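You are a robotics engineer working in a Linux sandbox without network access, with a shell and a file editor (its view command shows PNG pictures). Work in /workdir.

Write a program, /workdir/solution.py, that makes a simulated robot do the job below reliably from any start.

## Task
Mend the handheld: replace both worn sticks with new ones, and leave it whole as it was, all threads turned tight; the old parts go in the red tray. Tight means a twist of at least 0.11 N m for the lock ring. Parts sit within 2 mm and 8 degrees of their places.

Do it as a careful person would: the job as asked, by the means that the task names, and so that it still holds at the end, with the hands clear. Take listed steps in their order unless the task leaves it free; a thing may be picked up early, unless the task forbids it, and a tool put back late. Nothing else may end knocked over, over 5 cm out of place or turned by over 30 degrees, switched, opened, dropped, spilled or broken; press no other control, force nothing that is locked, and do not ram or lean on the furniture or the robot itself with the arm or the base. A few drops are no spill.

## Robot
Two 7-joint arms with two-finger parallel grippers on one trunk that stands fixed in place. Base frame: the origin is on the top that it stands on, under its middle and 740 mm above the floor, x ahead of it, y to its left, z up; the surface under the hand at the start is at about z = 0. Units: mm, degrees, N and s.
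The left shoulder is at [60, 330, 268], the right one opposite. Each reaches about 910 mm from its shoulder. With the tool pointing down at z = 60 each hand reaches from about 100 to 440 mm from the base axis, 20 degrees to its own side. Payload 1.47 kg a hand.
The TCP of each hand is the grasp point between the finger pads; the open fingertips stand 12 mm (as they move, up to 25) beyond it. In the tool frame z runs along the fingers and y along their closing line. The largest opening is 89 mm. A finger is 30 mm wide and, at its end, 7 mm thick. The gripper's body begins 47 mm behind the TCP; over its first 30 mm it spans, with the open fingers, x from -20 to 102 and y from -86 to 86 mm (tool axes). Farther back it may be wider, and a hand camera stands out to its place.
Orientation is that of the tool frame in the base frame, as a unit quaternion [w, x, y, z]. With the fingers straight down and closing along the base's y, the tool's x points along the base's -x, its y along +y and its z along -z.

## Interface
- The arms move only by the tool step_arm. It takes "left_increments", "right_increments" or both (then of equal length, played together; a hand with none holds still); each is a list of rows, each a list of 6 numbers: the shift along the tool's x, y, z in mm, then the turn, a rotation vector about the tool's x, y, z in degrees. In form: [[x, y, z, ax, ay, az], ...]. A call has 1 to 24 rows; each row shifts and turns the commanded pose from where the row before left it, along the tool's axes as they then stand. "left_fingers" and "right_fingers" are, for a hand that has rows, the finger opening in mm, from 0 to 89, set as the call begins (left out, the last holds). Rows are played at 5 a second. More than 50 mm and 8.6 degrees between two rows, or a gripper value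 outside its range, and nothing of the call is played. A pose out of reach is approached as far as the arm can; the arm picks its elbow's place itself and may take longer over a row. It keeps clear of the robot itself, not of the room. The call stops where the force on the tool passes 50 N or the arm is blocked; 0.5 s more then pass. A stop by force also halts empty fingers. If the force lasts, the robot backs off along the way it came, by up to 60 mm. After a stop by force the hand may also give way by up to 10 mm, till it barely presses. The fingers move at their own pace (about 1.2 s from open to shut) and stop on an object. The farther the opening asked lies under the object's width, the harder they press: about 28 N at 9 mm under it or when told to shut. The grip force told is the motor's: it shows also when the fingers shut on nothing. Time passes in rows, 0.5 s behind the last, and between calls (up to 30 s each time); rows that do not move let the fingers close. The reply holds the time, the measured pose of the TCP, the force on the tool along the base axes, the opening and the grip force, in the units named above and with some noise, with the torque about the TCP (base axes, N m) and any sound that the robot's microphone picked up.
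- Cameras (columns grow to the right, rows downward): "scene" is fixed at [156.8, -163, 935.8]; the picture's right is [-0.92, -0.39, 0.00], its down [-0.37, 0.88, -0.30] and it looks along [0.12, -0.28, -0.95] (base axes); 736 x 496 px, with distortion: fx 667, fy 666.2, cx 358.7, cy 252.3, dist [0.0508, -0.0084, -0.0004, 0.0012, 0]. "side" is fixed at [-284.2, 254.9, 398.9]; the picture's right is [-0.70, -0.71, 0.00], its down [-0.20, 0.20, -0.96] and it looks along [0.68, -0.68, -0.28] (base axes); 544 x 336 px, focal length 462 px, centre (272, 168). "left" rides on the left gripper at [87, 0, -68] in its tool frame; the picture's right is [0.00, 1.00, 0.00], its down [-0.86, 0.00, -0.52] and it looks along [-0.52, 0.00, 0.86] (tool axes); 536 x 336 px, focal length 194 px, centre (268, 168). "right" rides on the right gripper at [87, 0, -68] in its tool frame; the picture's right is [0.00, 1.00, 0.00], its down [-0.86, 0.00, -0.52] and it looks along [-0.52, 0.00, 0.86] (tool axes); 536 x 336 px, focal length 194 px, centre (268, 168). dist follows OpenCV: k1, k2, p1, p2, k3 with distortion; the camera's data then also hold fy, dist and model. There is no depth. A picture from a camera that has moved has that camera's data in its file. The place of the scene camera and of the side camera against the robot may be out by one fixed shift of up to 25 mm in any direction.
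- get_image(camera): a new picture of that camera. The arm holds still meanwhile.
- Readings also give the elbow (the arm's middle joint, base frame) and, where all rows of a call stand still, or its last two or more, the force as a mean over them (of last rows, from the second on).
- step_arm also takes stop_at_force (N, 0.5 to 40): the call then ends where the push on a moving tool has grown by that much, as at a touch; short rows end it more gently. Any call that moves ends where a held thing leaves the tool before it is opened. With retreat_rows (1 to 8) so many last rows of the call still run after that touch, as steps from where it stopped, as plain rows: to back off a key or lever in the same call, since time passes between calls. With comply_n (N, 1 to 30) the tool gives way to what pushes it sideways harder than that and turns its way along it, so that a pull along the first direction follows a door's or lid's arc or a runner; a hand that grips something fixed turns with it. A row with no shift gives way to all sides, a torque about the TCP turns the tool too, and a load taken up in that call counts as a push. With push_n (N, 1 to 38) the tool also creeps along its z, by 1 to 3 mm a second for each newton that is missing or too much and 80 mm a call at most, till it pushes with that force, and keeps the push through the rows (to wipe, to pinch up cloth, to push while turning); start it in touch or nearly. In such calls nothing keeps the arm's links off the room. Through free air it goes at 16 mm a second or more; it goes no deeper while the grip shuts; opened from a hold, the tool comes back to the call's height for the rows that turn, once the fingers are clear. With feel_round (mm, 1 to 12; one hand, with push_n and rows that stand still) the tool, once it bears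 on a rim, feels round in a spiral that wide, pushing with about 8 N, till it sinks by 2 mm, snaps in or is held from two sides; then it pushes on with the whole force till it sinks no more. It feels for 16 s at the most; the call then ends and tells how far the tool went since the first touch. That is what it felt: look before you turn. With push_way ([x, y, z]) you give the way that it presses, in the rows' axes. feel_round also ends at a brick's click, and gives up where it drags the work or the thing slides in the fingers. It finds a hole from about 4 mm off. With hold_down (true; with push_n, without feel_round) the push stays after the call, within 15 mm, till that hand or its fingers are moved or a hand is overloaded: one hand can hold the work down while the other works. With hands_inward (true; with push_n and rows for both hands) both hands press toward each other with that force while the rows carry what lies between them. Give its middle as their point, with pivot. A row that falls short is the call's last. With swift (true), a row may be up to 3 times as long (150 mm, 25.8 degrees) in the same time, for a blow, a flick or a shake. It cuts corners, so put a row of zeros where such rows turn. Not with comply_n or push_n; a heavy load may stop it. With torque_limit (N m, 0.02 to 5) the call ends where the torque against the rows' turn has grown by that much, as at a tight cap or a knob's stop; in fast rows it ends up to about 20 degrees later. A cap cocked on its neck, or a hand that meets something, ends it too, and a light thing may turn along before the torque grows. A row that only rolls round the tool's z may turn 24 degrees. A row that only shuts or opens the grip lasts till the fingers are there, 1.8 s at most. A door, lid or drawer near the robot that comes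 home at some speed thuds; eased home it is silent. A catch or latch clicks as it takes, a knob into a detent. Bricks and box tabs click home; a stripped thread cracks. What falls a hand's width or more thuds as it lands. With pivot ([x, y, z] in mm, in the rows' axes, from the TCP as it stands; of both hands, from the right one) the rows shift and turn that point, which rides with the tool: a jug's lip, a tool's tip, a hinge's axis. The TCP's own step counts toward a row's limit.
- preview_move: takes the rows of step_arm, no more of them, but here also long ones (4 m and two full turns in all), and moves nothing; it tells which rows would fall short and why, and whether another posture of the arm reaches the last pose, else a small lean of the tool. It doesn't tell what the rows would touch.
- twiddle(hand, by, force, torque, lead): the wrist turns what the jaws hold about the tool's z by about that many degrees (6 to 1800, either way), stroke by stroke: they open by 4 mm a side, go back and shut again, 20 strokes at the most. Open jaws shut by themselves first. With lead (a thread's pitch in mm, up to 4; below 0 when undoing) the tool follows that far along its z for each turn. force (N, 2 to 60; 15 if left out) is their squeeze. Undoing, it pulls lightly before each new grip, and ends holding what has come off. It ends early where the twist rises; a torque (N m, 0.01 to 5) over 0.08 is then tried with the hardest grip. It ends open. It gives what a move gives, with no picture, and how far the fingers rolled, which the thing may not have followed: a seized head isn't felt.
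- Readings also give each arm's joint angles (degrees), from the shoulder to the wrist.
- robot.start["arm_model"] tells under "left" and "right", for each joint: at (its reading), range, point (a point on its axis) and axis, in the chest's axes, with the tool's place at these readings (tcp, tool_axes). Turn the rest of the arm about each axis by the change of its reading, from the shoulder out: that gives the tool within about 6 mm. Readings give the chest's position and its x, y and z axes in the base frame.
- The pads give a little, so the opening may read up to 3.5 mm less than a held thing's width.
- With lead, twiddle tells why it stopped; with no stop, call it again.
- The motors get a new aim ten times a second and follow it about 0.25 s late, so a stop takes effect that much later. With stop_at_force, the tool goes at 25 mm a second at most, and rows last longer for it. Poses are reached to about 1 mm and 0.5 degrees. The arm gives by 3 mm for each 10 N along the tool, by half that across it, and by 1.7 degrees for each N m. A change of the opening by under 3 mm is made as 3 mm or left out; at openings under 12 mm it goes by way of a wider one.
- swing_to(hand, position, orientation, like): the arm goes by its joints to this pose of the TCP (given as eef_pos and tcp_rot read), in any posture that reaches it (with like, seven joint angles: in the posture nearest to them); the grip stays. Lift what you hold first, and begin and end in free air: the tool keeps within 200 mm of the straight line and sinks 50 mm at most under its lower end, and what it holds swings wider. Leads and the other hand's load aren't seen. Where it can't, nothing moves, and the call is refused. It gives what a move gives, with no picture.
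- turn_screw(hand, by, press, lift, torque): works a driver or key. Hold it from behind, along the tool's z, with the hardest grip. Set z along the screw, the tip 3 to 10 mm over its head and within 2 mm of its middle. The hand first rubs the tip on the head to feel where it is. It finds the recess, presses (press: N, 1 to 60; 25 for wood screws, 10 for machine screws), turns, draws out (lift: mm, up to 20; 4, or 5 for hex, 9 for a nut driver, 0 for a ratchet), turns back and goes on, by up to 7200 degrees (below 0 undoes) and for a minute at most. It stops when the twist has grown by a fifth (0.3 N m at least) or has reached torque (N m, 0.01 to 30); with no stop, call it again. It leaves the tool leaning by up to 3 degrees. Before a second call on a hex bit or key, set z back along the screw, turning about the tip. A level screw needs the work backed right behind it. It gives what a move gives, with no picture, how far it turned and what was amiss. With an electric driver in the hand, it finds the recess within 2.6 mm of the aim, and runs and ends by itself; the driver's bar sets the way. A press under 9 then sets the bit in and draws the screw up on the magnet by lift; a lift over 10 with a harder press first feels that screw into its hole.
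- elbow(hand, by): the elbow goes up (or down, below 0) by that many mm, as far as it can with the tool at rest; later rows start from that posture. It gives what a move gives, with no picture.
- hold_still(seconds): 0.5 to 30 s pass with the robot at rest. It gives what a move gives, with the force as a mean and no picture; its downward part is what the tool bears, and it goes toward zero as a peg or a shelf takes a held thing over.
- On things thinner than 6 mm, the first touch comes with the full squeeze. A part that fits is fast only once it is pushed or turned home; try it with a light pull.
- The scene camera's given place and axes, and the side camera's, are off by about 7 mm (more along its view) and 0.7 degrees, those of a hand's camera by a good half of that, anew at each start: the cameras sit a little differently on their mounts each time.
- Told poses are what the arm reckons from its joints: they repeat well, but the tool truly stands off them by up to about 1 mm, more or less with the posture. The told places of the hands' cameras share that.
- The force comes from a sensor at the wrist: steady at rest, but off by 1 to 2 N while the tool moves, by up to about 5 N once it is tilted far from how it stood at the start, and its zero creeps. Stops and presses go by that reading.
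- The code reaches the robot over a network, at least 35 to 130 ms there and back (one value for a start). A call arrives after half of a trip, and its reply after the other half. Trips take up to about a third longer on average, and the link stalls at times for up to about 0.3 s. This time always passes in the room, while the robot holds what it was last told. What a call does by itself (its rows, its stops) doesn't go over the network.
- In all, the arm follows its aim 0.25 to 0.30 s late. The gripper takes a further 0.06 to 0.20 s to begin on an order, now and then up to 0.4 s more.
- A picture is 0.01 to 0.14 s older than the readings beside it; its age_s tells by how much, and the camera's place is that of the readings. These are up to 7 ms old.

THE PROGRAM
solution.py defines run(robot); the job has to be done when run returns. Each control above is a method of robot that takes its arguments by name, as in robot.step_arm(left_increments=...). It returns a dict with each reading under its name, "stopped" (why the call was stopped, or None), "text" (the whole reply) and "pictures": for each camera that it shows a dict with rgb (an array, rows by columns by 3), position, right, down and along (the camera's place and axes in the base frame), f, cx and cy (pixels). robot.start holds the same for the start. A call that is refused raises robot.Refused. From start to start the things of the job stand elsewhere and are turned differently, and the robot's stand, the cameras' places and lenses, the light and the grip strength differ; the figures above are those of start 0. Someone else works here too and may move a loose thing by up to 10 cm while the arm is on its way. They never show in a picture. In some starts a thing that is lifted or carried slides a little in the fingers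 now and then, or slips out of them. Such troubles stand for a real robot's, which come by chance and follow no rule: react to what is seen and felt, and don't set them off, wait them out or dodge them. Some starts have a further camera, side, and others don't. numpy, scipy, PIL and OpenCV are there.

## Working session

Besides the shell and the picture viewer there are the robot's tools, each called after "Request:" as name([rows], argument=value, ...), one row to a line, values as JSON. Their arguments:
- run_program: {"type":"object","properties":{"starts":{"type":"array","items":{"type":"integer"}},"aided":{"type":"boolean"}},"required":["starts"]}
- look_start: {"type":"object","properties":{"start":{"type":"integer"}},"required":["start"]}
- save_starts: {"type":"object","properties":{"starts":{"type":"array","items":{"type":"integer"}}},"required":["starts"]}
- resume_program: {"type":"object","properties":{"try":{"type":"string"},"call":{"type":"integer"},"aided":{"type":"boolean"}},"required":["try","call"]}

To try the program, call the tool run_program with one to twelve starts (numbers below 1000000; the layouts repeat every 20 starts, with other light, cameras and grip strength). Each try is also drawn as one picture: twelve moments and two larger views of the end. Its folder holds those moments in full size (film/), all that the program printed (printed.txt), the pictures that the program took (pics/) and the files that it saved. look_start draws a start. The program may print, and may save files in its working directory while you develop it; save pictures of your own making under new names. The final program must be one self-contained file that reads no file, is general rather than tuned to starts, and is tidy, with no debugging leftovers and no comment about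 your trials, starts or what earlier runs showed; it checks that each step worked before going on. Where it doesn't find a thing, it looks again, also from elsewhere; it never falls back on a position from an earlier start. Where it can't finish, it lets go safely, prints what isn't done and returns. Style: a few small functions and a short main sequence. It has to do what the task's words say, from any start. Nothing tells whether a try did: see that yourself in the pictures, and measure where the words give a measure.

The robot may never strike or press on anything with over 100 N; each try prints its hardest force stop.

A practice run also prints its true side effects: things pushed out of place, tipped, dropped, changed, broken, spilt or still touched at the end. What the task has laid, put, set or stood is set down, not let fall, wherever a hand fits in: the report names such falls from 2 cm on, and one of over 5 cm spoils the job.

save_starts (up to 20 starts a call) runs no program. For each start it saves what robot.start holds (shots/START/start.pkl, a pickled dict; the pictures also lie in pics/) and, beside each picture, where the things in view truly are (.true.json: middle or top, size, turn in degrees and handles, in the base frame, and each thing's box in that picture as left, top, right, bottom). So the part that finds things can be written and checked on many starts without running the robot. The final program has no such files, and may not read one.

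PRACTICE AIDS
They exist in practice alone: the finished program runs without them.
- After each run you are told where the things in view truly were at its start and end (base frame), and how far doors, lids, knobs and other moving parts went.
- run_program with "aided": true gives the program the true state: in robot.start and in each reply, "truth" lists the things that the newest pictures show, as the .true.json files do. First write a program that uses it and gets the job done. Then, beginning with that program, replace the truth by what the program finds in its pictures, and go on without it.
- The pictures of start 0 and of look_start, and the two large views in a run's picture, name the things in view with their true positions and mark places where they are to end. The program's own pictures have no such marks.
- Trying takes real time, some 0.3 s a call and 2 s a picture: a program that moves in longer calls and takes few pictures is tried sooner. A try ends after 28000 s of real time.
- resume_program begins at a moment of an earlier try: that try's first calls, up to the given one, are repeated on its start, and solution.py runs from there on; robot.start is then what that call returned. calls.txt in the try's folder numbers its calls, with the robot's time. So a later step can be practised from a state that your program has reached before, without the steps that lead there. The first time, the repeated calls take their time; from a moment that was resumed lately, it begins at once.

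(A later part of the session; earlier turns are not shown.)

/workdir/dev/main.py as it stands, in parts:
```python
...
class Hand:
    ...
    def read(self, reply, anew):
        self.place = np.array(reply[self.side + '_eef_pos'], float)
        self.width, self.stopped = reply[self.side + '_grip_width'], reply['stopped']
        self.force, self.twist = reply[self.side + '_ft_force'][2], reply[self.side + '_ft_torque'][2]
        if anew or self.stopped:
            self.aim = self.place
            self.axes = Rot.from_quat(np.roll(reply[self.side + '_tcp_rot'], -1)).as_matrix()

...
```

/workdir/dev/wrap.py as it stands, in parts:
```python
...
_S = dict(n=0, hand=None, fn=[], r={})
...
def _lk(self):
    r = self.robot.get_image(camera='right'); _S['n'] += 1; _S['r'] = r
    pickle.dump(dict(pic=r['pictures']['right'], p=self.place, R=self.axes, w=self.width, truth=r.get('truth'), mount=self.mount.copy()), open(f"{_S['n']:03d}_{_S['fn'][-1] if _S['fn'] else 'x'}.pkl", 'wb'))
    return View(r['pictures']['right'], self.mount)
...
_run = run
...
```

Request:
run_program(starts=[100,101,102,103,104,105,106,107,108,109,110,112], aided=true)

```text
start 100: the program crashed; ended at 27 s after 21 calls; force stops 0; side effects: none; picture: runs/021_start100/film.png
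truly, at the start (base frame, mm): new stick middle [344.0, -170.0, 22.0], turned -70.0 degrees; new stick middle [363.0, -220.0, 22.0], turned -70.0 degrees; lock ring middle [242.0, -221.0, 33.0], turned -90.0 degrees; lock ring middle [242.0, -389.0, 33.0], turned -90.0 degrees; worn stick middle [240.0, -221.0, 32.0], turned -90.0 degrees; worn stick middle [240.0, -389.0, 32.0], turned -90.0 degrees; red tray top [378.0, -414.0, 4.0], turned -91.0 degrees; leaflet middle [568.0, -347.0, 133.0], turned -88.0 degrees; drift logger middle [438.0, 52.0, 33.0], turned -90.0 degrees; red tray middle [378.0, -414.0, 9.0], turned -91.0 degrees; blue plug middle [320.0, -54.0, 6.0], turned -180.0 degrees; red plug middle [277.0, -54.0, 6.0], turned -180.0 degrees; yellow plug middle [234.0, -54.0, 6.0], turned -180.0 degrees; green tray middle [355.0, -194.0, 6.0], turned -70.0 degrees; wiring chart middle [586.0, 135.0, 133.0], turned -90.0 degrees; green plug middle [191.0, -54.0, 6.0], turned -180.0 degrees
truly, at the end (base frame, mm): new stick middle [344.0, -170.0, 22.0], turned -70.0 degrees; new stick middle [363.0, -220.0, 22.0], turned -70.0 degrees; lock ring middle [242.0, -221.0, 33.0], turned -90.0 degrees; lock ring middle [242.0, -389.0, 33.0], turned -90.0 degrees; worn stick middle [240.0, -221.0, 32.0], turned -90.0 degrees; worn stick middle [240.0, -389.0, 32.0], turned -90.0 degrees; red tray top [378.0, -414.0, 4.0], turned -91.0 degrees; handheld middle [230.0, -305.0, 20.0], turned -90.0 degrees; green tray middle [355.0, -194.0, 6.0], turned -70.0 degrees; yellow plug middle [234.0, -54.0, 6.0], turned -180.0 degrees; red plug middle [277.0, -54.0, 6.0], turned -180.0 degrees; green plug middle [191.0, -54.0, 6.0], turned -180.0 degrees; blue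 plug middle [320.0, -54.0, 6.0], turned -180.0 degrees; red tray middle [378.0, -414.0, 9.0], turned -91.0 degrees; drift logger middle [438.0, 52.0, 33.0], turned -90.0 degrees; leaflet middle [568.0, -347.0, 133.0], turned -88.0 degrees
  14.3 #000 unfold  -> None | p=[ 290.9 -277.8  200.9] yaw=-1 w=56.0 fz=0.3 tq=-0.01 | 
Traceback (most recent call last):
  File "solution.py", line 716, in run
    _run(robot); print(' ' * 2100)
    ~~~~^^^^^^^
  File "solution.py", line 660, in run
    bench = survey(hand)
  File "solution.py", line 708, in g
    _log(f"{name} {kind} -> {r if not isinstance(r, Bench) else (r.sockets, r.key, a[0].mount)}", r if name == 'locate' and r is not None else None)
    ~~~~^^^^^^^^^^^^^^^^^^^^^^^^^^^^^^^^^^^^^^^^^^^^^^^^^^^^^^^^^^^^^^^^^^^^^^^^^^^^^^^^^^^^^^^^^^^^^^^^^^^^^^^^^^^^^^^^^^^^^^^^^^^^^^^^^^^^^^^^^^^^
  File "solution.py", line 698, in _log
    print(f"{_S['r'].get('t'):6.1f} #{_S['n']:03d} {'.' * len(_S['fn'])}{msg} | p={h.place} yaw={h.yaw:.0f} w={h.width} fz={h.force} tq={h.twist} | {_near(h.place if p is None else p)}")
            ^^^^^^^^^^^^^^^^^^^^^^^
TypeError: unsupported format string passed to NoneType.__format__

start 101: the program crashed; ended at 28 s after 21 calls; force stops 0; side effects: none; picture: runs/021_start101/film.png
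truly, at the start (base frame, mm): new stick middle [347.0, -33.0, 22.0], turned -90.0 degrees; new stick middle [346.0, -87.0, 22.0], turned -90.0 degrees; lock ring middle [242.0, -121.0, 33.0], turned -90.0 degrees; lock ring middle [242.0, -289.0, 33.0], turned -90.0 degrees; worn stick middle [240.0, -121.0, 32.0], turned -90.0 degrees; worn stick middle [240.0, -289.0, 32.0], turned -90.0 degrees; red tray top [388.0, -269.0, 4.0], turned -80.0 degrees; green tray middle [348.0, -60.0, 6.0], turned -90.0 degrees; drift logger middle [438.0, 152.0, 33.0], turned -90.0 degrees; leaflet middle [550.0, -244.0, 133.0], turned -90.0 degrees; blue plug middle [320.0, 46.0, 6.0], turned -180.0 degrees; red tray middle [388.0, -269.0, 9.0], turned -80.0 degrees; handheld middle [230.0, -205.0, 20.0], turned -90.0 degrees; red plug middle [277.0, 46.0, 6.0], turned -180.0 degrees; wiring chart middle [586.0, 235.0, 133.0], turned -90.0 degrees; yellow plug middle [234.0, 46.0, 6.0], turned -180.0 degrees
truly, at the end (base frame, mm): new stick middle [347.0, -33.0, 22.0], turned -90.0 degrees; new stick middle [346.0, -87.0, 22.0], turned -90.0 degrees; lock ring middle [242.0, -121.0, 33.0], turned -90.0 degrees; lock ring middle [242.0, -289.0, 33.0], turned -90.0 degrees; worn stick middle [240.0, -121.0, 32.0], turned -90.0 degrees; worn stick middle [240.0, -289.0, 32.0], turned -90.0 degrees; red tray top [388.0, -269.0, 4.0], turned -80.0 degrees; handheld middle [230.0, -205.0, 20.0], turned -90.0 degrees; green tray middle [348.0, -60.0, 6.0], turned -90.0 degrees; yellow plug middle [234.0, 46.0, 6.0], turned -180.0 degrees; red plug middle [277.0, 46.0, 6.0], turned -180.0 degrees; green plug middle [191.0, 46.0, 6.0], turned -180.0 degrees; blue plug middle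 [320.0, 46.0, 6.0], turned -180.0 degrees; red tray middle [388.0, -269.0, 9.0], turned -80.0 degrees; leaflet middle [550.0, -244.0, 133.0], turned -90.0 degrees; stick jig middle [438.0, 318.0, 45.0], turned -90.0 degrees
  15.2 #000 unfold  -> None | p=[ 291.1 -277.7  200.8] yaw=-2 w=56.0 fz=-0.2 tq=0.0 | 
Traceback (most recent call last):
  File "solution.py", line 716, in run
    _run(robot); print(' ' * 2100)
    ~~~~^^^^^^^
  File "solution.py", line 660, in run
    bench = survey(hand)
  File "solution.py", line 708, in g
    _log(f"{name} {kind} -> {r if not isinstance(r, Bench) else (r.sockets, r.key, a[0].mount)}", r if name == 'locate' and r is not None else None)
    ~~~~^^^^^^^^^^^^^^^^^^^^^^^^^^^^^^^^^^^^^^^^^^^^^^^^^^^^^^^^^^^^^^^^^^^^^^^^^^^^^^^^^^^^^^^^^^^^^^^^^^^^^^^^^^^^^^^^^^^^^^^^^^^^^^^^^^^^^^^^^^^^
  File "solution.py", line 698, in _log
    print(f"{_S['r'].get('t'):6.1f} #{_S['n']:03d} {'.' * len(_S['fn'])}{msg} | p={h.place} yaw={h.yaw:.0f} w={h.width} fz={h.force} tq={h.twist} | {_near(h.place if p is None else p)}")
            ^^^^^^^^^^^^^^^^^^^^^^^
TypeError: unsupported format string passed to NoneType.__format__

start 102: the program crashed; ended at 28 s after 21 calls; force stops 0; side effects: none; picture: runs/021_start102/film.png
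truly, at the start (base frame, mm): new stick middle [352.0, -82.0, 22.0], turned -71.0 degrees; new stick middle [369.0, -133.0, 22.0], turned -71.0 degrees; lock ring middle [242.0, -121.0, 33.0], turned -90.0 degrees; lock ring middle [242.0, -289.0, 33.0], turned -90.0 degrees; worn stick middle [240.0, -121.0, 32.0], turned -90.0 degrees; worn stick middle [240.0, -289.0, 32.0], turned -90.0 degrees; red tray top [394.0, -251.0, 4.0], turned 149.0 degrees; green tray middle [362.0, -107.0, 6.0], turned -71.0 degrees; leaflet middle [584.0, -235.0, 133.0], turned -90.0 degrees; drift logger middle [438.0, 152.0, 33.0], turned -90.0 degrees; blue plug middle [320.0, 46.0, 6.0], turned -180.0 degrees; red plug middle [277.0, 46.0, 6.0], turned -180.0 degrees; red tray middle [394.0, -251.0, 9.0], turned 149.0 degrees; yellow plug middle [234.0, 46.0, 6.0], turned -180.0 degrees; wiring chart middle [586.0, 235.0, 133.0], turned -90.0 degrees; handheld middle [230.0, -205.0, 20.0], turned -90.0 degrees
truly, at the end (base frame, mm): new stick middle [352.0, -82.0, 22.0], turned -71.0 degrees; new stick middle [369.0, -133.0, 22.0], turned -71.0 degrees; lock ring middle [242.0, -121.0, 33.0], turned -90.0 degrees; lock ring middle [242.0, -289.0, 33.0], turned -90.0 degrees; worn stick middle [240.0, -121.0, 32.0], turned -90.0 degrees; worn stick middle [240.0, -289.0, 32.0], turned -90.0 degrees; red tray top [394.0, -251.0, 4.0], turned 149.0 degrees; handheld middle [230.0, -205.0, 20.0], turned -90.0 degrees; green tray middle [362.0, -107.0, 6.0], turned -71.0 degrees; yellow plug middle [234.0, 46.0, 6.0], turned -180.0 degrees; red plug middle [277.0, 46.0, 6.0], turned -180.0 degrees; green plug middle [191.0, 46.0, 6.0], turned -180.0 degrees; blue plug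 middle [320.0, 46.0, 6.0], turned -180.0 degrees; red tray middle [394.0, -251.0, 9.0], turned 149.0 degrees; stick jig middle [438.0, 318.0, 45.0], turned -90.0 degrees; drift logger middle [438.0, 152.0, 33.0], turned -90.0 degrees
  15.2 #000 unfold  -> None | p=[ 290.4 -277.9  201.1] yaw=-1 w=56.0 fz=0.0 tq=0.0 | 
Traceback (most recent call last):
  File "solution.py", line 716, in run
    _run(robot); print(' ' * 2100)
    ~~~~^^^^^^^
  File "solution.py", line 660, in run
    bench = survey(hand)
  File "solution.py", line 708, in g
    _log(f"{name} {kind} -> {r if not isinstance(r, Bench) else (r.sockets, r.key, a[0].mount)}", r if name == 'locate' and r is not None else None)
    ~~~~^^^^^^^^^^^^^^^^^^^^^^^^^^^^^^^^^^^^^^^^^^^^^^^^^^^^^^^^^^^^^^^^^^^^^^^^^^^^^^^^^^^^^^^^^^^^^^^^^^^^^^^^^^^^^^^^^^^^^^^^^^^^^^^^^^^^^^^^^^^^
  File "solution.py", line 698, in _log
    print(f"{_S['r'].get('t'):6.1f} #{_S['n']:03d} {'.' * len(_S['fn'])}{msg} | p={h.place} yaw={h.yaw:.0f} w={h.width} fz={h.force} tq={h.twist} | {_near(h.place if p is None else p)}")
            ^^^^^^^^^^^^^^^^^^^^^^^
TypeError: unsupported format string passed to NoneType.__format__

start 103: the program crashed; ended at 28 s after 21 calls; force stops 0; side effects: none; picture: runs/021_start103/film.png
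truly, at the start (base frame, mm): new stick middle [439.0, -237.0, 22.0], turned -96.0 degrees; new stick middle [434.0, -291.0, 22.0], turned -96.0 degrees; lock ring middle [292.0, -221.0, 33.0], turned -90.0 degrees; lock ring middle [292.0, -389.0, 33.0], turned -90.0 degrees; worn stick middle [290.0, -221.0, 32.0], turned -90.0 degrees; worn stick middle [290.0, -389.0, 32.0], turned -90.0 degrees; red tray top [418.0, -424.0, 4.0], turned 87.0 degrees; drift logger middle [488.0, 52.0, 33.0], turned -90.0 degrees; wiring chart middle [636.0, 135.0, 133.0], turned -90.0 degrees; blue plug middle [370.0, -54.0, 6.0], turned -180.0 degrees; red tray middle [418.0, -424.0, 9.0], turned 87.0 degrees; red plug middle [327.0, -54.0, 6.0], turned -180.0 degrees; handheld middle [280.0, -305.0, 20.0], turned -90.0 degrees; stick jig middle [488.0, 218.0, 45.0], turned -90.0 degrees; yellow plug middle [284.0, -54.0, 6.0], turned -180.0 degrees; leaflet middle [619.0, -331.0, 133.0], turned -89.0 degrees
truly, at the end (base frame, mm): new stick middle [439.0, -237.0, 22.0], turned -96.0 degrees; new stick middle [434.0, -291.0, 22.0], turned -96.0 degrees; lock ring middle [292.0, -221.0, 33.0], turned -90.0 degrees; lock ring middle [292.0, -389.0, 33.0], turned -90.0 degrees; worn stick middle [290.0, -221.0, 32.0], turned -90.0 degrees; worn stick middle [290.0, -389.0, 32.0], turned -90.0 degrees; red tray top [418.0, -424.0, 4.0], turned 87.0 degrees; handheld middle [280.0, -305.0, 20.0], turned -90.0 degrees; green tray middle [438.0, -264.0, 6.0], turned -96.0 degrees; yellow plug middle [284.0, -54.0, 6.0], turned -180.0 degrees; red plug middle [327.0, -54.0, 6.0], turned -180.0 degrees; green plug middle [241.0, -54.0, 6.0], turned -180.0 degrees; blue plug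 middle [370.0, -54.0, 6.0], turned -180.0 degrees; red tray middle [418.0, -424.0, 9.0], turned 87.0 degrees; leaflet middle [619.0, -331.0, 133.0], turned -89.0 degrees; drift logger middle [488.0, 52.0, 33.0], turned -90.0 degrees
  14.6 #000 unfold  -> None | p=[ 290.9 -277.8  200.9] yaw=-2 w=56.0 fz=0.0 tq=0.0 | 
Traceback (most recent call last):
  File "solution.py", line 716, in run
    _run(robot); print(' ' * 2100)
    ~~~~^^^^^^^
  File "solution.py", line 660, in run
    bench = survey(hand)
  File "solution.py", line 708, in g
    _log(f"{name} {kind} -> {r if not isinstance(r, Bench) else (r.sockets, r.key, a[0].mount)}", r if name == 'locate' and r is not None else None)
    ~~~~^^^^^^^^^^^^^^^^^^^^^^^^^^^^^^^^^^^^^^^^^^^^^^^^^^^^^^^^^^^^^^^^^^^^^^^^^^^^^^^^^^^^^^^^^^^^^^^^^^^^^^^^^^^^^^^^^^^^^^^^^^^^^^^^^^^^^^^^^^^^
  File "solution.py", line 698, in _log
    print(f"{_S['r'].get('t'):6.1f} #{_S['n']:03d} {'.' * len(_S['fn'])}{msg} | p={h.place} yaw={h.yaw:.0f} w={h.width} fz={h.force} tq={h.twist} | {_near(h.place if p is None else p)}")
            ^^^^^^^^^^^^^^^^^^^^^^^
TypeError: unsupported format string passed to NoneType.__format__

start 104: the program crashed; ended at 27 s after 21 calls; force stops 0; side effects: none; picture: runs/021_start104/film.png
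truly, at the start (base frame, mm): new stick middle [369.0, -115.0, 22.0], turned -68.0 degrees; new stick middle [389.0, -165.0, 22.0], turned -68.0 degrees; lock ring middle [242.0, -121.0, 33.0], turned -90.0 degrees; lock ring middle [242.0, -289.0, 33.0], turned -90.0 degrees; worn stick middle [240.0, -121.0, 32.0], turned -90.0 degrees; worn stick middle [240.0, -289.0, 32.0], turned -90.0 degrees; red tray top [365.0, -293.0, 4.0], turned 26.0 degrees; drift logger middle [438.0, 152.0, 33.0], turned -90.0 degrees; blue plug middle [320.0, 46.0, 6.0], turned -180.0 degrees; green tray middle [381.0, -140.0, 6.0], turned -68.0 degrees; wiring chart middle [586.0, 235.0, 133.0], turned -90.0 degrees; red tray middle [365.0, -293.0, 9.0], turned 26.0 degrees; leaflet middle [564.0, -250.0, 133.0], turned -90.0 degrees; red plug middle [277.0, 46.0, 6.0], turned -180.0 degrees; yellow plug middle [234.0, 46.0, 6.0], turned -180.0 degrees; handheld middle [230.0, -205.0, 20.0], turned -90.0 degrees
truly, at the end (base frame, mm): new stick middle [369.0, -115.0, 22.0], turned -68.0 degrees; new stick middle [389.0, -165.0, 22.0], turned -68.0 degrees; lock ring middle [242.0, -121.0, 33.0], turned -90.0 degrees; lock ring middle [242.0, -289.0, 33.0], turned -90.0 degrees; worn stick middle [240.0, -121.0, 32.0], turned -90.0 degrees; worn stick middle [240.0, -289.0, 32.0], turned -90.0 degrees; red tray top [365.0, -293.0, 4.0], turned 26.0 degrees; handheld middle [230.0, -205.0, 20.0], turned -90.0 degrees; green tray middle [381.0, -140.0, 6.0], turned -68.0 degrees; yellow plug middle [234.0, 46.0, 6.0], turned -180.0 degrees; red plug middle [277.0, 46.0, 6.0], turned -180.0 degrees; green plug middle [191.0, 46.0, 6.0], turned -180.0 degrees; blue plug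 middle [320.0, 46.0, 6.0], turned -180.0 degrees; red tray middle [365.0, -293.0, 9.0], turned 26.0 degrees; stick jig middle [438.0, 318.0, 45.0], turned -90.0 degrees; leaflet middle [564.0, -250.0, 133.0], turned -90.0 degrees
  14.6 #000 unfold  -> None | p=[ 290.3 -277.7  200.4] yaw=-2 w=56.0 fz=-0.2 tq=0.01 | 
Traceback (most recent call last):
  File "solution.py", line 716, in run
    _run(robot); print(' ' * 2100)
    ~~~~^^^^^^^
  File "solution.py", line 660, in run
    bench = survey(hand)
  File "solution.py", line 708, in g
    _log(f"{name} {kind} -> {r if not isinstance(r, Bench) else (r.sockets, r.key, a[0].mount)}", r if name == 'locate' and r is not None else None)
    ~~~~^^^^^^^^^^^^^^^^^^^^^^^^^^^^^^^^^^^^^^^^^^^^^^^^^^^^^^^^^^^^^^^^^^^^^^^^^^^^^^^^^^^^^^^^^^^^^^^^^^^^^^^^^^^^^^^^^^^^^^^^^^^^^^^^^^^^^^^^^^^^
  File "solution.py", line 698, in _log
    print(f"{_S['r'].get('t'):6.1f} #{_S['n']:03d} {'.' * len(_S['fn'])}{msg} | p={h.place} yaw={h.yaw:.0f} w={h.width} fz={h.force} tq={h.twist} | {_near(h.place if p is None else p)}")
            ^^^^^^^^^^^^^^^^^^^^^^^
TypeError: unsupported format string passed to NoneType.__format__

start 105: the program crashed; ended at 28 s after 21 calls; force stops 0; side effects: none; picture: runs/021_start105/film.png
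truly, at the start (base frame, mm): new stick middle [393.0, -100.0, 22.0], turned -81.0 degrees; new stick middle [401.0, -153.0, 22.0], turned -81.0 degrees; lock ring middle [292.0, -171.0, 33.0], turned -90.0 degrees; lock ring middle [292.0, -339.0, 33.0], turned -90.0 degrees; worn stick middle [290.0, -171.0, 32.0], turned -90.0 degrees; worn stick middle [290.0, -339.0, 32.0], turned -90.0 degrees; red tray top [416.0, -356.0, 4.0], turned -92.0 degrees; green tray middle [399.0, -126.0, 6.0], turned -81.0 degrees; blue plug middle [370.0, -4.0, 6.0], turned -180.0 degrees; drift logger middle [488.0, 102.0, 33.0], turned -90.0 degrees; red plug middle [327.0, -4.0, 6.0], turned -180.0 degrees; handheld middle [280.0, -255.0, 20.0], turned -90.0 degrees; yellow plug middle [284.0, -4.0, 6.0], turned -180.0 degrees; leaflet middle [587.0, -290.0, 133.0], turned -95.0 degrees; red tray middle [416.0, -356.0, 9.0], turned -92.0 degrees; green plug middle [241.0, -4.0, 6.0], turned -180.0 degrees
truly, at the end (base frame, mm): new stick middle [393.0, -100.0, 22.0], turned -81.0 degrees; new stick middle [401.0, -153.0, 22.0], turned -81.0 degrees; lock ring middle [292.0, -171.0, 33.0], turned -90.0 degrees; lock ring middle [292.0, -339.0, 33.0], turned -90.0 degrees; worn stick middle [290.0, -171.0, 32.0], turned -90.0 degrees; worn stick middle [290.0, -339.0, 32.0], turned -90.0 degrees; red tray top [416.0, -356.0, 4.0], turned -92.0 degrees; handheld middle [280.0, -255.0, 20.0], turned -90.0 degrees; green tray middle [399.0, -126.0, 6.0], turned -81.0 degrees; yellow plug middle [284.0, -4.0, 6.0], turned -180.0 degrees; red plug middle [327.0, -4.0, 6.0], turned -180.0 degrees; green plug middle [241.0, -4.0, 6.0], turned -180.0 degrees; blue plug middle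 [370.0, -4.0, 6.0], turned -180.0 degrees; red tray middle [416.0, -356.0, 9.0], turned -92.0 degrees; leaflet middle [587.0, -290.0, 133.0], turned -95.0 degrees; drift logger middle [488.0, 102.0, 33.0], turned -90.0 degrees
  15.4 #000 unfold  -> None | p=[ 290.5 -277.8  201.1] yaw=-1 w=56.2 fz=0.1 tq=0.0 | 
Traceback (most recent call last):
  File "solution.py", line 716, in run
    _run(robot); print(' ' * 2100)
    ~~~~^^^^^^^
  File "solution.py", line 660, in run
    bench = survey(hand)
  File "solution.py", line 708, in g
    _log(f"{name} {kind} -> {r if not isinstance(r, Bench) else (r.sockets, r.key, a[0].mount)}", r if name == 'locate' and r is not None else None)
    ~~~~^^^^^^^^^^^^^^^^^^^^^^^^^^^^^^^^^^^^^^^^^^^^^^^^^^^^^^^^^^^^^^^^^^^^^^^^^^^^^^^^^^^^^^^^^^^^^^^^^^^^^^^^^^^^^^^^^^^^^^^^^^^^^^^^^^^^^^^^^^^^
  File "solution.py", line 698, in _log
    print(f"{_S['r'].get('t'):6.1f} #{_S['n']:03d} {'.' * len(_S['fn'])}{msg} | p={h.place} yaw={h.yaw:.0f} w={h.width} fz={h.force} tq={h.twist} | {_near(h.place if p is None else p)}")
            ^^^^^^^^^^^^^^^^^^^^^^^
TypeError: unsupported format string passed to NoneType.__format__

start 106: the program crashed; ended at 28 s after 21 calls; force stops 0; side effects: none; picture: runs/021_start106/film.png
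truly, at the start (base frame, mm): new stick middle [430.0, -103.0, 22.0], turned -80.0 degrees; new stick middle [439.0, -156.0, 22.0], turned -80.0 degrees; lock ring middle [292.0, -121.0, 33.0], turned -90.0 degrees; lock ring middle [292.0, -289.0, 33.0], turned -90.0 degrees; worn stick middle [290.0, -121.0, 32.0], turned -90.0 degrees; worn stick middle [290.0, -289.0, 32.0], turned -90.0 degrees; red tray top [411.0, -324.0, 4.0], turned 104.0 degrees; green tray middle [436.0, -129.0, 6.0], turned -80.0 degrees; blue plug middle [370.0, 45.0, 6.0], turned -180.0 degrees; leaflet middle [606.0, -251.0, 133.0], turned -90.0 degrees; red plug middle [327.0, 45.0, 6.0], turned -180.0 degrees; drift logger middle [488.0, 152.0, 33.0], turned -90.0 degrees; yellow plug middle [284.0, 45.0, 6.0], turned -180.0 degrees; handheld middle [280.0, -205.0, 20.0], turned -90.0 degrees; green plug middle [241.0, 45.0, 6.0], turned -180.0 degrees; red tray middle [411.0, -324.0, 9.0], turned 104.0 degrees
truly, at the end (base frame, mm): new stick middle [430.0, -103.0, 22.0], turned -80.0 degrees; new stick middle [439.0, -156.0, 22.0], turned -80.0 degrees; lock ring middle [292.0, -121.0, 33.0], turned -90.0 degrees; lock ring middle [292.0, -289.0, 33.0], turned -90.0 degrees; worn stick middle [290.0, -121.0, 32.0], turned -90.0 degrees; worn stick middle [290.0, -289.0, 32.0], turned -90.0 degrees; red tray top [411.0, -324.0, 4.0], turned 104.0 degrees; handheld middle [280.0, -205.0, 20.0], turned -90.0 degrees; green tray middle [436.0, -129.0, 6.0], turned -80.0 degrees; yellow plug middle [284.0, 45.0, 6.0], turned -180.0 degrees; red plug middle [327.0, 45.0, 6.0], turned -180.0 degrees; green plug middle [241.0, 45.0, 6.0], turned -180.0 degrees; blue plug middle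 [370.0, 45.0, 6.0], turned -180.0 degrees; red tray middle [411.0, -324.0, 9.0], turned 104.0 degrees; leaflet middle [606.0, -251.0, 133.0], turned -90.0 degrees; drift logger middle [488.0, 152.0, 33.0], turned -90.0 degrees
  15.7 #000 unfold  -> None | p=[ 291.3 -277.4  200.6] yaw=-1 w=56.0 fz=0.2 tq=0.0 | lock[  0.7 -11.6  33. ]y-90t0 worn[ -1.3 -11.6  32. ]y-90t0
Traceback (most recent call last):
  File "solution.py", line 716, in run
    _run(robot); print(' ' * 2100)
    ~~~~^^^^^^^
  File "solution.py", line 660, in run
    bench = survey(hand)
  File "solution.py", line 708, in g
    _log(f"{name} {kind} -> {r if not isinstance(r, Bench) else (r.sockets, r.key, a[0].mount)}", r if name == 'locate' and r is not None else None)
    ~~~~^^^^^^^^^^^^^^^^^^^^^^^^^^^^^^^^^^^^^^^^^^^^^^^^^^^^^^^^^^^^^^^^^^^^^^^^^^^^^^^^^^^^^^^^^^^^^^^^^^^^^^^^^^^^^^^^^^^^^^^^^^^^^^^^^^^^^^^^^^^^
  File "solution.py", line 698, in _log
    print(f"{_S['r'].get('t'):6.1f} #{_S['n']:03d} {'.' * len(_S['fn'])}{msg} | p={h.place} yaw={h.yaw:.0f} w={h.width} fz={h.force} tq={h.twist} | {_near(h.place if p is None else p)}")
            ^^^^^^^^^^^^^^^^^^^^^^^
TypeError: unsupported format string passed to NoneType.__format__

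start 107: the program crashed; ended at 28 s after 21 calls; force stops 0; side effects: none; picture: runs/021_start107/film.png
truly, at the start (base frame, mm): new stick middle [403.0, -170.0, 22.0], turned -72.0 degrees; new stick middle [419.0, -222.0, 22.0], turned -72.0 degrees; lock ring middle [292.0, -221.0, 33.0], turned -90.0 degrees; lock ring middle [292.0, -389.0, 33.0], turned -90.0 degrees; worn stick middle [290.0, -221.0, 32.0], turned -90.0 degrees; worn stick middle [290.0, -389.0, 32.0], turned -90.0 degrees; red tray top [408.0, -363.0, 4.0], turned -100.0 degrees; drift logger middle [488.0, 52.0, 33.0], turned -90.0 degrees; blue plug middle [370.0, -55.0, 6.0], turned -180.0 degrees; red plug middle [327.0, -55.0, 6.0], turned -180.0 degrees; green tray middle [413.0, -195.0, 6.0], turned -72.0 degrees; yellow plug middle [284.0, -55.0, 6.0], turned -180.0 degrees; red tray middle [408.0, -363.0, 9.0], turned -100.0 degrees; handheld middle [280.0, -305.0, 20.0], turned -90.0 degrees; wiring chart middle [636.0, 135.0, 133.0], turned -90.0 degrees; green plug middle [241.0, -55.0, 6.0], turned -180.0 degrees
truly, at the end (base frame, mm): new stick middle [403.0, -170.0, 22.0], turned -72.0 degrees; new stick middle [419.0, -222.0, 22.0], turned -72.0 degrees; lock ring middle [292.0, -221.0, 33.0], turned -90.0 degrees; lock ring middle [292.0, -389.0, 33.0], turned -90.0 degrees; worn stick middle [290.0, -221.0, 32.0], turned -90.0 degrees; worn stick middle [290.0, -389.0, 32.0], turned -90.0 degrees; red tray top [408.0, -363.0, 4.0], turned -100.0 degrees; handheld middle [280.0, -305.0, 20.0], turned -90.0 degrees; green tray middle [413.0, -195.0, 6.0], turned -72.0 degrees; yellow plug middle [284.0, -55.0, 6.0], turned -180.0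 degrees; red plug middle [327.0, -55.0, 6.0], turned -180.0 degrees; green plug middle [241.0, -55.0, 6.0], turned -180.0 degrees; red tray middle [408.0, -363.0, 9.0], turned -100.0 degrees; blue plug middle [370.0, -55.0, 6.0], turned -180.0 degrees; leaflet middle [604.0, -357.0, 133.0], turned -91.0 degrees; drift logger middle [488.0, 52.0, 33.0], turned -90.0 degrees
  15.4 #000 unfold  -> None | p=[ 290.9 -277.7  201.4] yaw=-2 w=55.9 fz=-0.1 tq=0.0 | 
Traceback (most recent call last):
  File "solution.py", line 716, in run
    _run(robot); print(' ' * 2100)
    ~~~~^^^^^^^
  File "solution.py", line 660, in run
    bench = survey(hand)
  File "solution.py", line 708, in g
    _log(f"{name} {kind} -> {r if not isinstance(r, Bench) else (r.sockets, r.key, a[0].mount)}", r if name == 'locate' and r is not None else None)
    ~~~~^^^^^^^^^^^^^^^^^^^^^^^^^^^^^^^^^^^^^^^^^^^^^^^^^^^^^^^^^^^^^^^^^^^^^^^^^^^^^^^^^^^^^^^^^^^^^^^^^^^^^^^^^^^^^^^^^^^^^^^^^^^^^^^^^^^^^^^^^^^^
  File "solution.py", line 698, in _log
    print(f"{_S['r'].get('t'):6.1f} #{_S['n']:03d} {'.' * len(_S['fn'])}{msg} | p={h.place} yaw={h.yaw:.0f} w={h.width} fz={h.force} tq={h.twist} | {_near(h.place if p is None else p)}")
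            ^^^^^^^^^^^^^^^^^^^^^^^
TypeError: unsupported format string passed to NoneType.__format__

start 108: the program crashed; ended at 28 s after 21 calls; force stops 0; side effects: none; picture: runs/021_start108/film.png
truly, at the start (base frame, mm): new stick middle [435.0, -102.0, 22.0], turned -109.0 degrees; new stick middle [417.0, -153.0, 22.0], turned -109.0 degrees; lock ring middle [292.0, -121.0, 33.0], turned -90.0 degrees; lock ring middle [292.0, -289.0, 33.0], turned -90.0 degrees; worn stick middle [290.0, -121.0, 32.0], turned -90.0 degrees; worn stick middle [290.0, -289.0, 32.0], turned -90.0 degrees; red tray top [412.0, -326.0, 4.0], turned -170.0 degrees; red tray middle [412.0, -326.0, 9.0], turned -170.0 degrees; handheld middle [280.0, -205.0, 20.0], turned -90.0 degrees; leaflet middle [611.0, -265.0, 133.0], turned -89.0 degrees; green tray middle [428.0, -128.0, 6.0], turned -109.0 degrees; blue plug middle [370.0, 45.0, 6.0], turned -180.0 degrees; red plug middle [327.0, 45.0, 6.0], turned -180.0 degrees; yellow plug middle [284.0, 45.0, 6.0], turned -180.0 degrees; green plug middle [241.0, 45.0, 6.0], turned -180.0 degrees; drift logger middle [488.0, 152.0, 33.0], turned -90.0 degrees
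truly, at the end (base frame, mm): new stick middle [435.0, -102.0, 22.0], turned -109.0 degrees; new stick middle [417.0, -153.0, 22.0], turned -109.0 degrees; lock ring middle [292.0, -121.0, 33.0], turned -90.0 degrees; lock ring middle [292.0, -289.0, 33.0], turned -90.0 degrees; worn stick middle [290.0, -121.0, 32.0], turned -90.0 degrees; worn stick middle [290.0, -289.0, 32.0], turned -90.0 degrees; red tray top [412.0, -326.0, 4.0], turned -170.0 degrees; handheld middle [280.0, -205.0, 20.0], turned -90.0 degrees; green tray middle [428.0, -128.0, 6.0], turned -109.0 degrees; yellow plug middle [284.0, 45.0, 6.0], turned -180.0 degrees; red plug middle [327.0, 45.0, 6.0], turned -180.0 degrees; green plug middle [241.0, 45.0, 6.0], turned -180.0 degrees; blue plug middle [370.0, 45.0, 6.0], turned -180.0 degrees; red tray middle [412.0, -326.0, 9.0], turned -170.0 degrees; drift logger middle [488.0, 152.0, 33.0], turned -90.0 degrees; leaflet middle [611.0, -265.0, 133.0], turned -89.0 degrees
  14.7 #000 unfold  -> None | p=[ 290.9 -277.3  200.7] yaw=-1 w=55.9 fz=0.2 tq=0.0 | lock[  1.1 -11.7  33. ]y-90t0 worn[ -0.9 -11.7  32. ]y-90t0
Traceback (most recent call last):
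  File "solution.py", line 716, in run
    _run(robot); print(' ' * 2100)
    ~~~~^^^^^^^
  File "solution.py", line 660, in run
    bench = survey(hand)
  File "solution.py", line 708, in g
    _log(f"{name} {kind} -> {r if not isinstance(r, Bench) else (r.sockets, r.key, a[0].mount)}", r if name == 'locate' and r is not None else None)
    ~~~~^^^^^^^^^^^^^^^^^^^^^^^^^^^^^^^^^^^^^^^^^^^^^^^^^^^^^^^^^^^^^^^^^^^^^^^^^^^^^^^^^^^^^^^^^^^^^^^^^^^^^^^^^^^^^^^^^^^^^^^^^^^^^^^^^^^^^^^^^^^^
  File "solution.py", line 698, in _log
    print(f"{_S['r'].get('t'):6.1f} #{_S['n']:03d} {'.' * len(_S['fn'])}{msg} | p={h.place} yaw={h.yaw:.0f} w={h.width} fz={h.force} tq={h.twist} | {_near(h.place if p is None else p)}")
            ^^^^^^^^^^^^^^^^^^^^^^^
TypeError: unsupported format string passed to NoneType.__format__

start 109: the program crashed; ended at 27 s after 21 calls; force stops 0; side effects: none; picture: runs/021_start109/film.png
truly, at the start (base frame, mm): new stick middle [394.0, -142.0, 22.0], turned -90.0 degrees; new stick middle [394.0, -196.0, 22.0], turned -90.0 degrees; lock ring middle [292.0, -171.0, 33.0], turned -90.0 degrees; lock ring middle [292.0, -339.0, 33.0], turned -90.0 degrees; worn stick middle [290.0, -171.0, 32.0], turned -90.0 degrees; worn stick middle [290.0, -339.0, 32.0], turned -90.0 degrees; red tray top [407.0, -310.0, 4.0], turned -90.0 degrees; drift logger middle [488.0, 102.0, 33.0], turned -90.0 degrees; blue plug middle [370.0, -4.0, 6.0], turned -180.0 degrees; red plug middle [327.0, -4.0, 6.0], turned -180.0 degrees; green tray middle [396.0, -169.0, 6.0], turned -90.0 degrees; leaflet middle [583.0, -265.0, 133.0], turned -96.0 degrees; yellow plug middle [284.0, -4.0, 6.0], turned -180.0 degrees; wiring chart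 middle [636.0, 185.0, 133.0], turned -90.0 degrees; green plug middle [241.0, -4.0, 6.0], turned -180.0 degrees; red tray middle [407.0, -310.0, 9.0], turned -90.0 degrees
truly, at the end (base frame, mm): new stick middle [394.0, -142.0, 22.0], turned -90.0 degrees; new stick middle [394.0, -196.0, 22.0], turned -90.0 degrees; lock ring middle [292.0, -171.0, 33.0], turned -90.0 degrees; lock ring middle [292.0, -339.0, 33.0], turned -90.0 degrees; worn stick middle [290.0, -171.0, 32.0], turned -90.0 degrees; worn stick middle [290.0, -339.0, 32.0], turned -90.0 degrees; red tray top [407.0, -310.0, 4.0], turned -90.0 degrees; handheld middle [280.0, -255.0, 20.0], turned -90.0 degrees; green tray middle [396.0, -169.0, 6.0], turned -90.0 degrees; yellow plug middle [284.0, -4.0, 6.0], turned -180.0 degrees; red plug middle [327.0, -4.0, 6.0], turned -180.0 degrees; green plug middle [241.0, -4.0, 6.0], turned -180.0 degrees; red tray middle [407.0, -310.0, 9.0], turned -90.0 degrees; blue plug middle [370.0, -4.0, 6.0], turned -180.0 degrees; leaflet middle [583.0, -265.0, 133.0], turned -96.0 degrees; drift logger middle [488.0, 102.0, 33.0], turned -90.0 degrees
  14.5 #000 unfold  -> None | p=[ 290.9 -278.1  200.6] yaw=-2 w=55.9 fz=0.1 tq=0.0 | 
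Traceback (most recent call last):
  File "solution.py", line 716, in run
    _run(robot); print(' ' * 2100)
    ~~~~^^^^^^^
  File "solution.py", line 660, in run
    bench = survey(hand)
  File "solution.py", line 708, in g
    _log(f"{name} {kind} -> {r if not isinstance(r, Bench) else (r.sockets, r.key, a[0].mount)}", r if name == 'locate' and r is not None else None)
    ~~~~^^^^^^^^^^^^^^^^^^^^^^^^^^^^^^^^^^^^^^^^^^^^^^^^^^^^^^^^^^^^^^^^^^^^^^^^^^^^^^^^^^^^^^^^^^^^^^^^^^^^^^^^^^^^^^^^^^^^^^^^^^^^^^^^^^^^^^^^^^^^
  File "solution.py", line 698, in _log
    print(f"{_S['r'].get('t'):6.1f} #{_S['n']:03d} {'.' * len(_S['fn'])}{msg} | p={h.place} yaw={h.yaw:.0f} w={h.width} fz={h.force} tq={h.twist} | {_near(h.place if p is None else p)}")
            ^^^^^^^^^^^^^^^^^^^^^^^
TypeError: unsupported format string passed to NoneType.__format__

start 110: the program crashed; ended at 27 s after 21 calls; force stops 0; side effects: none; picture: runs/021_start110/film.png
truly, at the start (base frame, mm): new stick middle [383.0, -161.0, 22.0], turned -90.0 degrees; new stick middle [383.0, -215.0, 22.0], turned -90.0 degrees; lock ring middle [242.0, -221.0, 33.0], turned -90.0 degrees; lock ring middle [242.0, -389.0, 33.0], turned -90.0 degrees; worn stick middle [240.0, -221.0, 32.0], turned -90.0 degrees; worn stick middle [240.0, -389.0, 32.0], turned -90.0 degrees; red tray top [384.0, -391.0, 4.0], turned 31.0 degrees; drift logger middle [438.0, 52.0, 33.0], turned -90.0 degrees; blue plug middle [320.0, -54.0, 6.0], turned -180.0 degrees; red plug middle [277.0, -54.0, 6.0], turned -180.0 degrees; green tray middle [385.0, -188.0, 6.0], turned -90.0 degrees; yellow plug middle [234.0, -54.0, 6.0], turned -180.0 degrees; leaflet middle [581.0, -369.0, 133.0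], turned -90.0 degrees; wiring chart middle [586.0, 135.0, 133.0], turned -90.0 degrees; green plug middle [191.0, -54.0, 6.0], turned -180.0 degrees; red tray middle [384.0, -391.0, 9.0], turned 31.0 degrees
truly, at the end (base frame, mm): new stick middle [383.0, -161.0, 22.0], turned -90.0 degrees; new stick middle [383.0, -215.0, 22.0], turned -90.0 degrees; lock ring middle [242.0, -221.0, 33.0], turned -90.0 degrees; lock ring middle [242.0, -389.0, 33.0], turned -90.0 degrees; worn stick middle [240.0, -221.0, 32.0], turned -90.0 degrees; worn stick middle [240.0, -389.0, 32.0], turned -90.0 degrees; red tray top [384.0, -391.0, 4.0], turned 31.0 degrees; handheld middle [230.0, -305.0, 20.0], turned -90.0 degrees; green tray middle [385.0, -188.0, 6.0], turned -90.0 degrees; yellow plug middle [234.0, -54.0, 6.0], turned -180.0 degrees; red plug middle [277.0, -54.0, 6.0], turned -180.0 degrees; green plug middle [191.0, -54.0, 6.0], turned -180.0 degrees; blue plug middle [320.0, -54.0, 6.0], turned -180.0 degrees; red tray middle [384.0, -391.0, 9.0], turned 31.0 degrees; drift logger middle [438.0, 52.0, 33.0], turned -90.0 degrees; stick jig middle [438.0, 218.0, 45.0], turned -90.0 degrees
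  14.6 #000 unfold  -> None | p=[ 290.4 -277.4  201.5] yaw=-2 w=56.1 fz=-0.1 tq=0.0 | 
Traceback (most recent call last):
  File "solution.py", line 716, in run
    _run(robot); print(' ' * 2100)
    ~~~~^^^^^^^
  File "solution.py", line 660, in run
    bench = survey(hand)
  File "solution.py", line 708, in g
    _log(f"{name} {kind} -> {r if not isinstance(r, Bench) else (r.sockets, r.key, a[0].mount)}", r if name == 'locate' and r is not None else None)
    ~~~~^^^^^^^^^^^^^^^^^^^^^^^^^^^^^^^^^^^^^^^^^^^^^^^^^^^^^^^^^^^^^^^^^^^^^^^^^^^^^^^^^^^^^^^^^^^^^^^^^^^^^^^^^^^^^^^^^^^^^^^^^^^^^^^^^^^^^^^^^^^^
  File "solution.py", line 698, in _log
    print(f"{_S['r'].get('t'):6.1f} #{_S['n']:03d} {'.' * len(_S['fn'])}{msg} | p={h.place} yaw={h.yaw:.0f} w={h.width} fz={h.force} tq={h.twist} | {_near(h.place if p is None else p)}")
            ^^^^^^^^^^^^^^^^^^^^^^^
TypeError: unsupported format string passed to NoneType.__format__

start 112: the program crashed; ended at 27 s after 21 calls; force stops 0; side effects: none; picture: runs/021_start112/film.png
truly, at the start (base frame, mm): new stick middle [348.0, -74.0, 22.0], turned -85.0 degrees; new stick middle [353.0, -127.0, 22.0], turned -85.0 degrees; lock ring middle [242.0, -121.0, 33.0], turned -90.0 degrees; lock ring middle [242.0, -289.0, 33.0], turned -90.0 degrees; worn stick middle [240.0, -121.0, 32.0], turned -90.0 degrees; worn stick middle [240.0, -289.0, 32.0], turned -90.0 degrees; red tray top [378.0, -336.0, 4.0], turned -109.0 degrees; red tray middle [378.0, -336.0, 9.0], turned -109.0 degrees; green tray middle [353.0, -100.0, 6.0], turned -85.0 degrees; blue plug middle [320.0, 46.0, 6.0], turned -180.0 degrees; red plug middle [277.0, 46.0, 6.0], turned -180.0 degrees; drift logger middle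 [438.0, 152.0, 33.0], turned -90.0 degrees; handheld middle [230.0, -205.0, 20.0], turned -90.0 degrees; yellow plug middle [234.0, 46.0, 6.0], turned -180.0 degrees; leaflet middle [559.0, -251.0, 133.0], turned -92.0 degrees; green plug middle [191.0, 46.0, 6.0], turned -180.0 degrees
truly, at the end (base frame, mm): new stick middle [348.0, -74.0, 22.0], turned -85.0 degrees; new stick middle [353.0, -127.0, 22.0], turned -85.0 degrees; lock ring middle [242.0, -121.0, 33.0], turned -90.0 degrees; lock ring middle [242.0, -289.0, 33.0], turned -90.0 degrees; worn stick middle [240.0, -121.0, 32.0], turned -90.0 degrees; worn stick middle [240.0, -289.0, 32.0], turned -90.0 degrees; red tray top [378.0, -336.0, 4.0], turned -109.0 degrees; handheld middle [230.0, -205.0, 20.0], turned -90.0 degrees; green tray middle [353.0, -100.0, 6.0], turned -85.0 degrees; yellow plug middle [234.0, 46.0, 6.0], turned -180.0 degrees; red plug middle [277.0, 46.0, 6.0], turned -180.0 degrees; green plug middle [191.0, 46.0, 6.0], turned -180.0 degrees; blue plug middle [320.0, 46.0, 6.0], turned -180.0 degrees; red tray middle [378.0, -336.0, 9.0], turned -109.0 degrees; stick jig middle [438.0, 318.0, 45.0], turned -90.0 degrees; leaflet middle [559.0, -251.0, 133.0], turned -92.0 degrees
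  14.5 #000 unfold  -> None | p=[ 291.  -277.7  201.2] yaw=-1 w=56.0 fz=-0.2 tq=0.0 | 
Traceback (most recent call last):
  File "solution.py", line 716, in run
    _run(robot); print(' ' * 2100)
    ~~~~^^^^^^^
  File "solution.py", line 660, in run
    bench = survey(hand)
  File "solution.py", line 708, in g
    _log(f"{name} {kind} -> {r if not isinstance(r, Bench) else (r.sockets, r.key, a[0].mount)}", r if name == 'locate' and r is not None else None)
    ~~~~^^^^^^^^^^^^^^^^^^^^^^^^^^^^^^^^^^^^^^^^^^^^^^^^^^^^^^^^^^^^^^^^^^^^^^^^^^^^^^^^^^^^^^^^^^^^^^^^^^^^^^^^^^^^^^^^^^^^^^^^^^^^^^^^^^^^^^^^^^^^
  File "solution.py", line 698, in _log
    print(f"{_S['r'].get('t'):6.1f} #{_S['n']:03d} {'.' * len(_S['fn'])}{msg} | p={h.place} yaw={h.yaw:.0f} w={h.width} fz={h.force} tq={h.twist} | {_near(h.place if p is None else p)}")
            ^^^^^^^^^^^^^^^^^^^^^^^
TypeError: unsupported format string passed to NoneType.__format__
```

```bash
cd /workdir; python3 - <<'E'
s=open('dev/wrap.py').read()
s=s.replace("_S['n'] += 1; _S['r'] = r","_S['n'] += 1; _S['r'] = dict(r, t=_S['r']['t'])")
s=s.replace("""    _run(robot); print(' ' * 2100)""","""    try: _run(robot)
    except Exception:
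        import traceback; print('CRASH', traceback.format_exc())
    print(' ' * 2100)""")
open('dev/wrap.py','w').write(s)
E
cat dev/main.py dev/wrap.py > solution.py; python3 -c "import solution"
```

```text
(no output)
```

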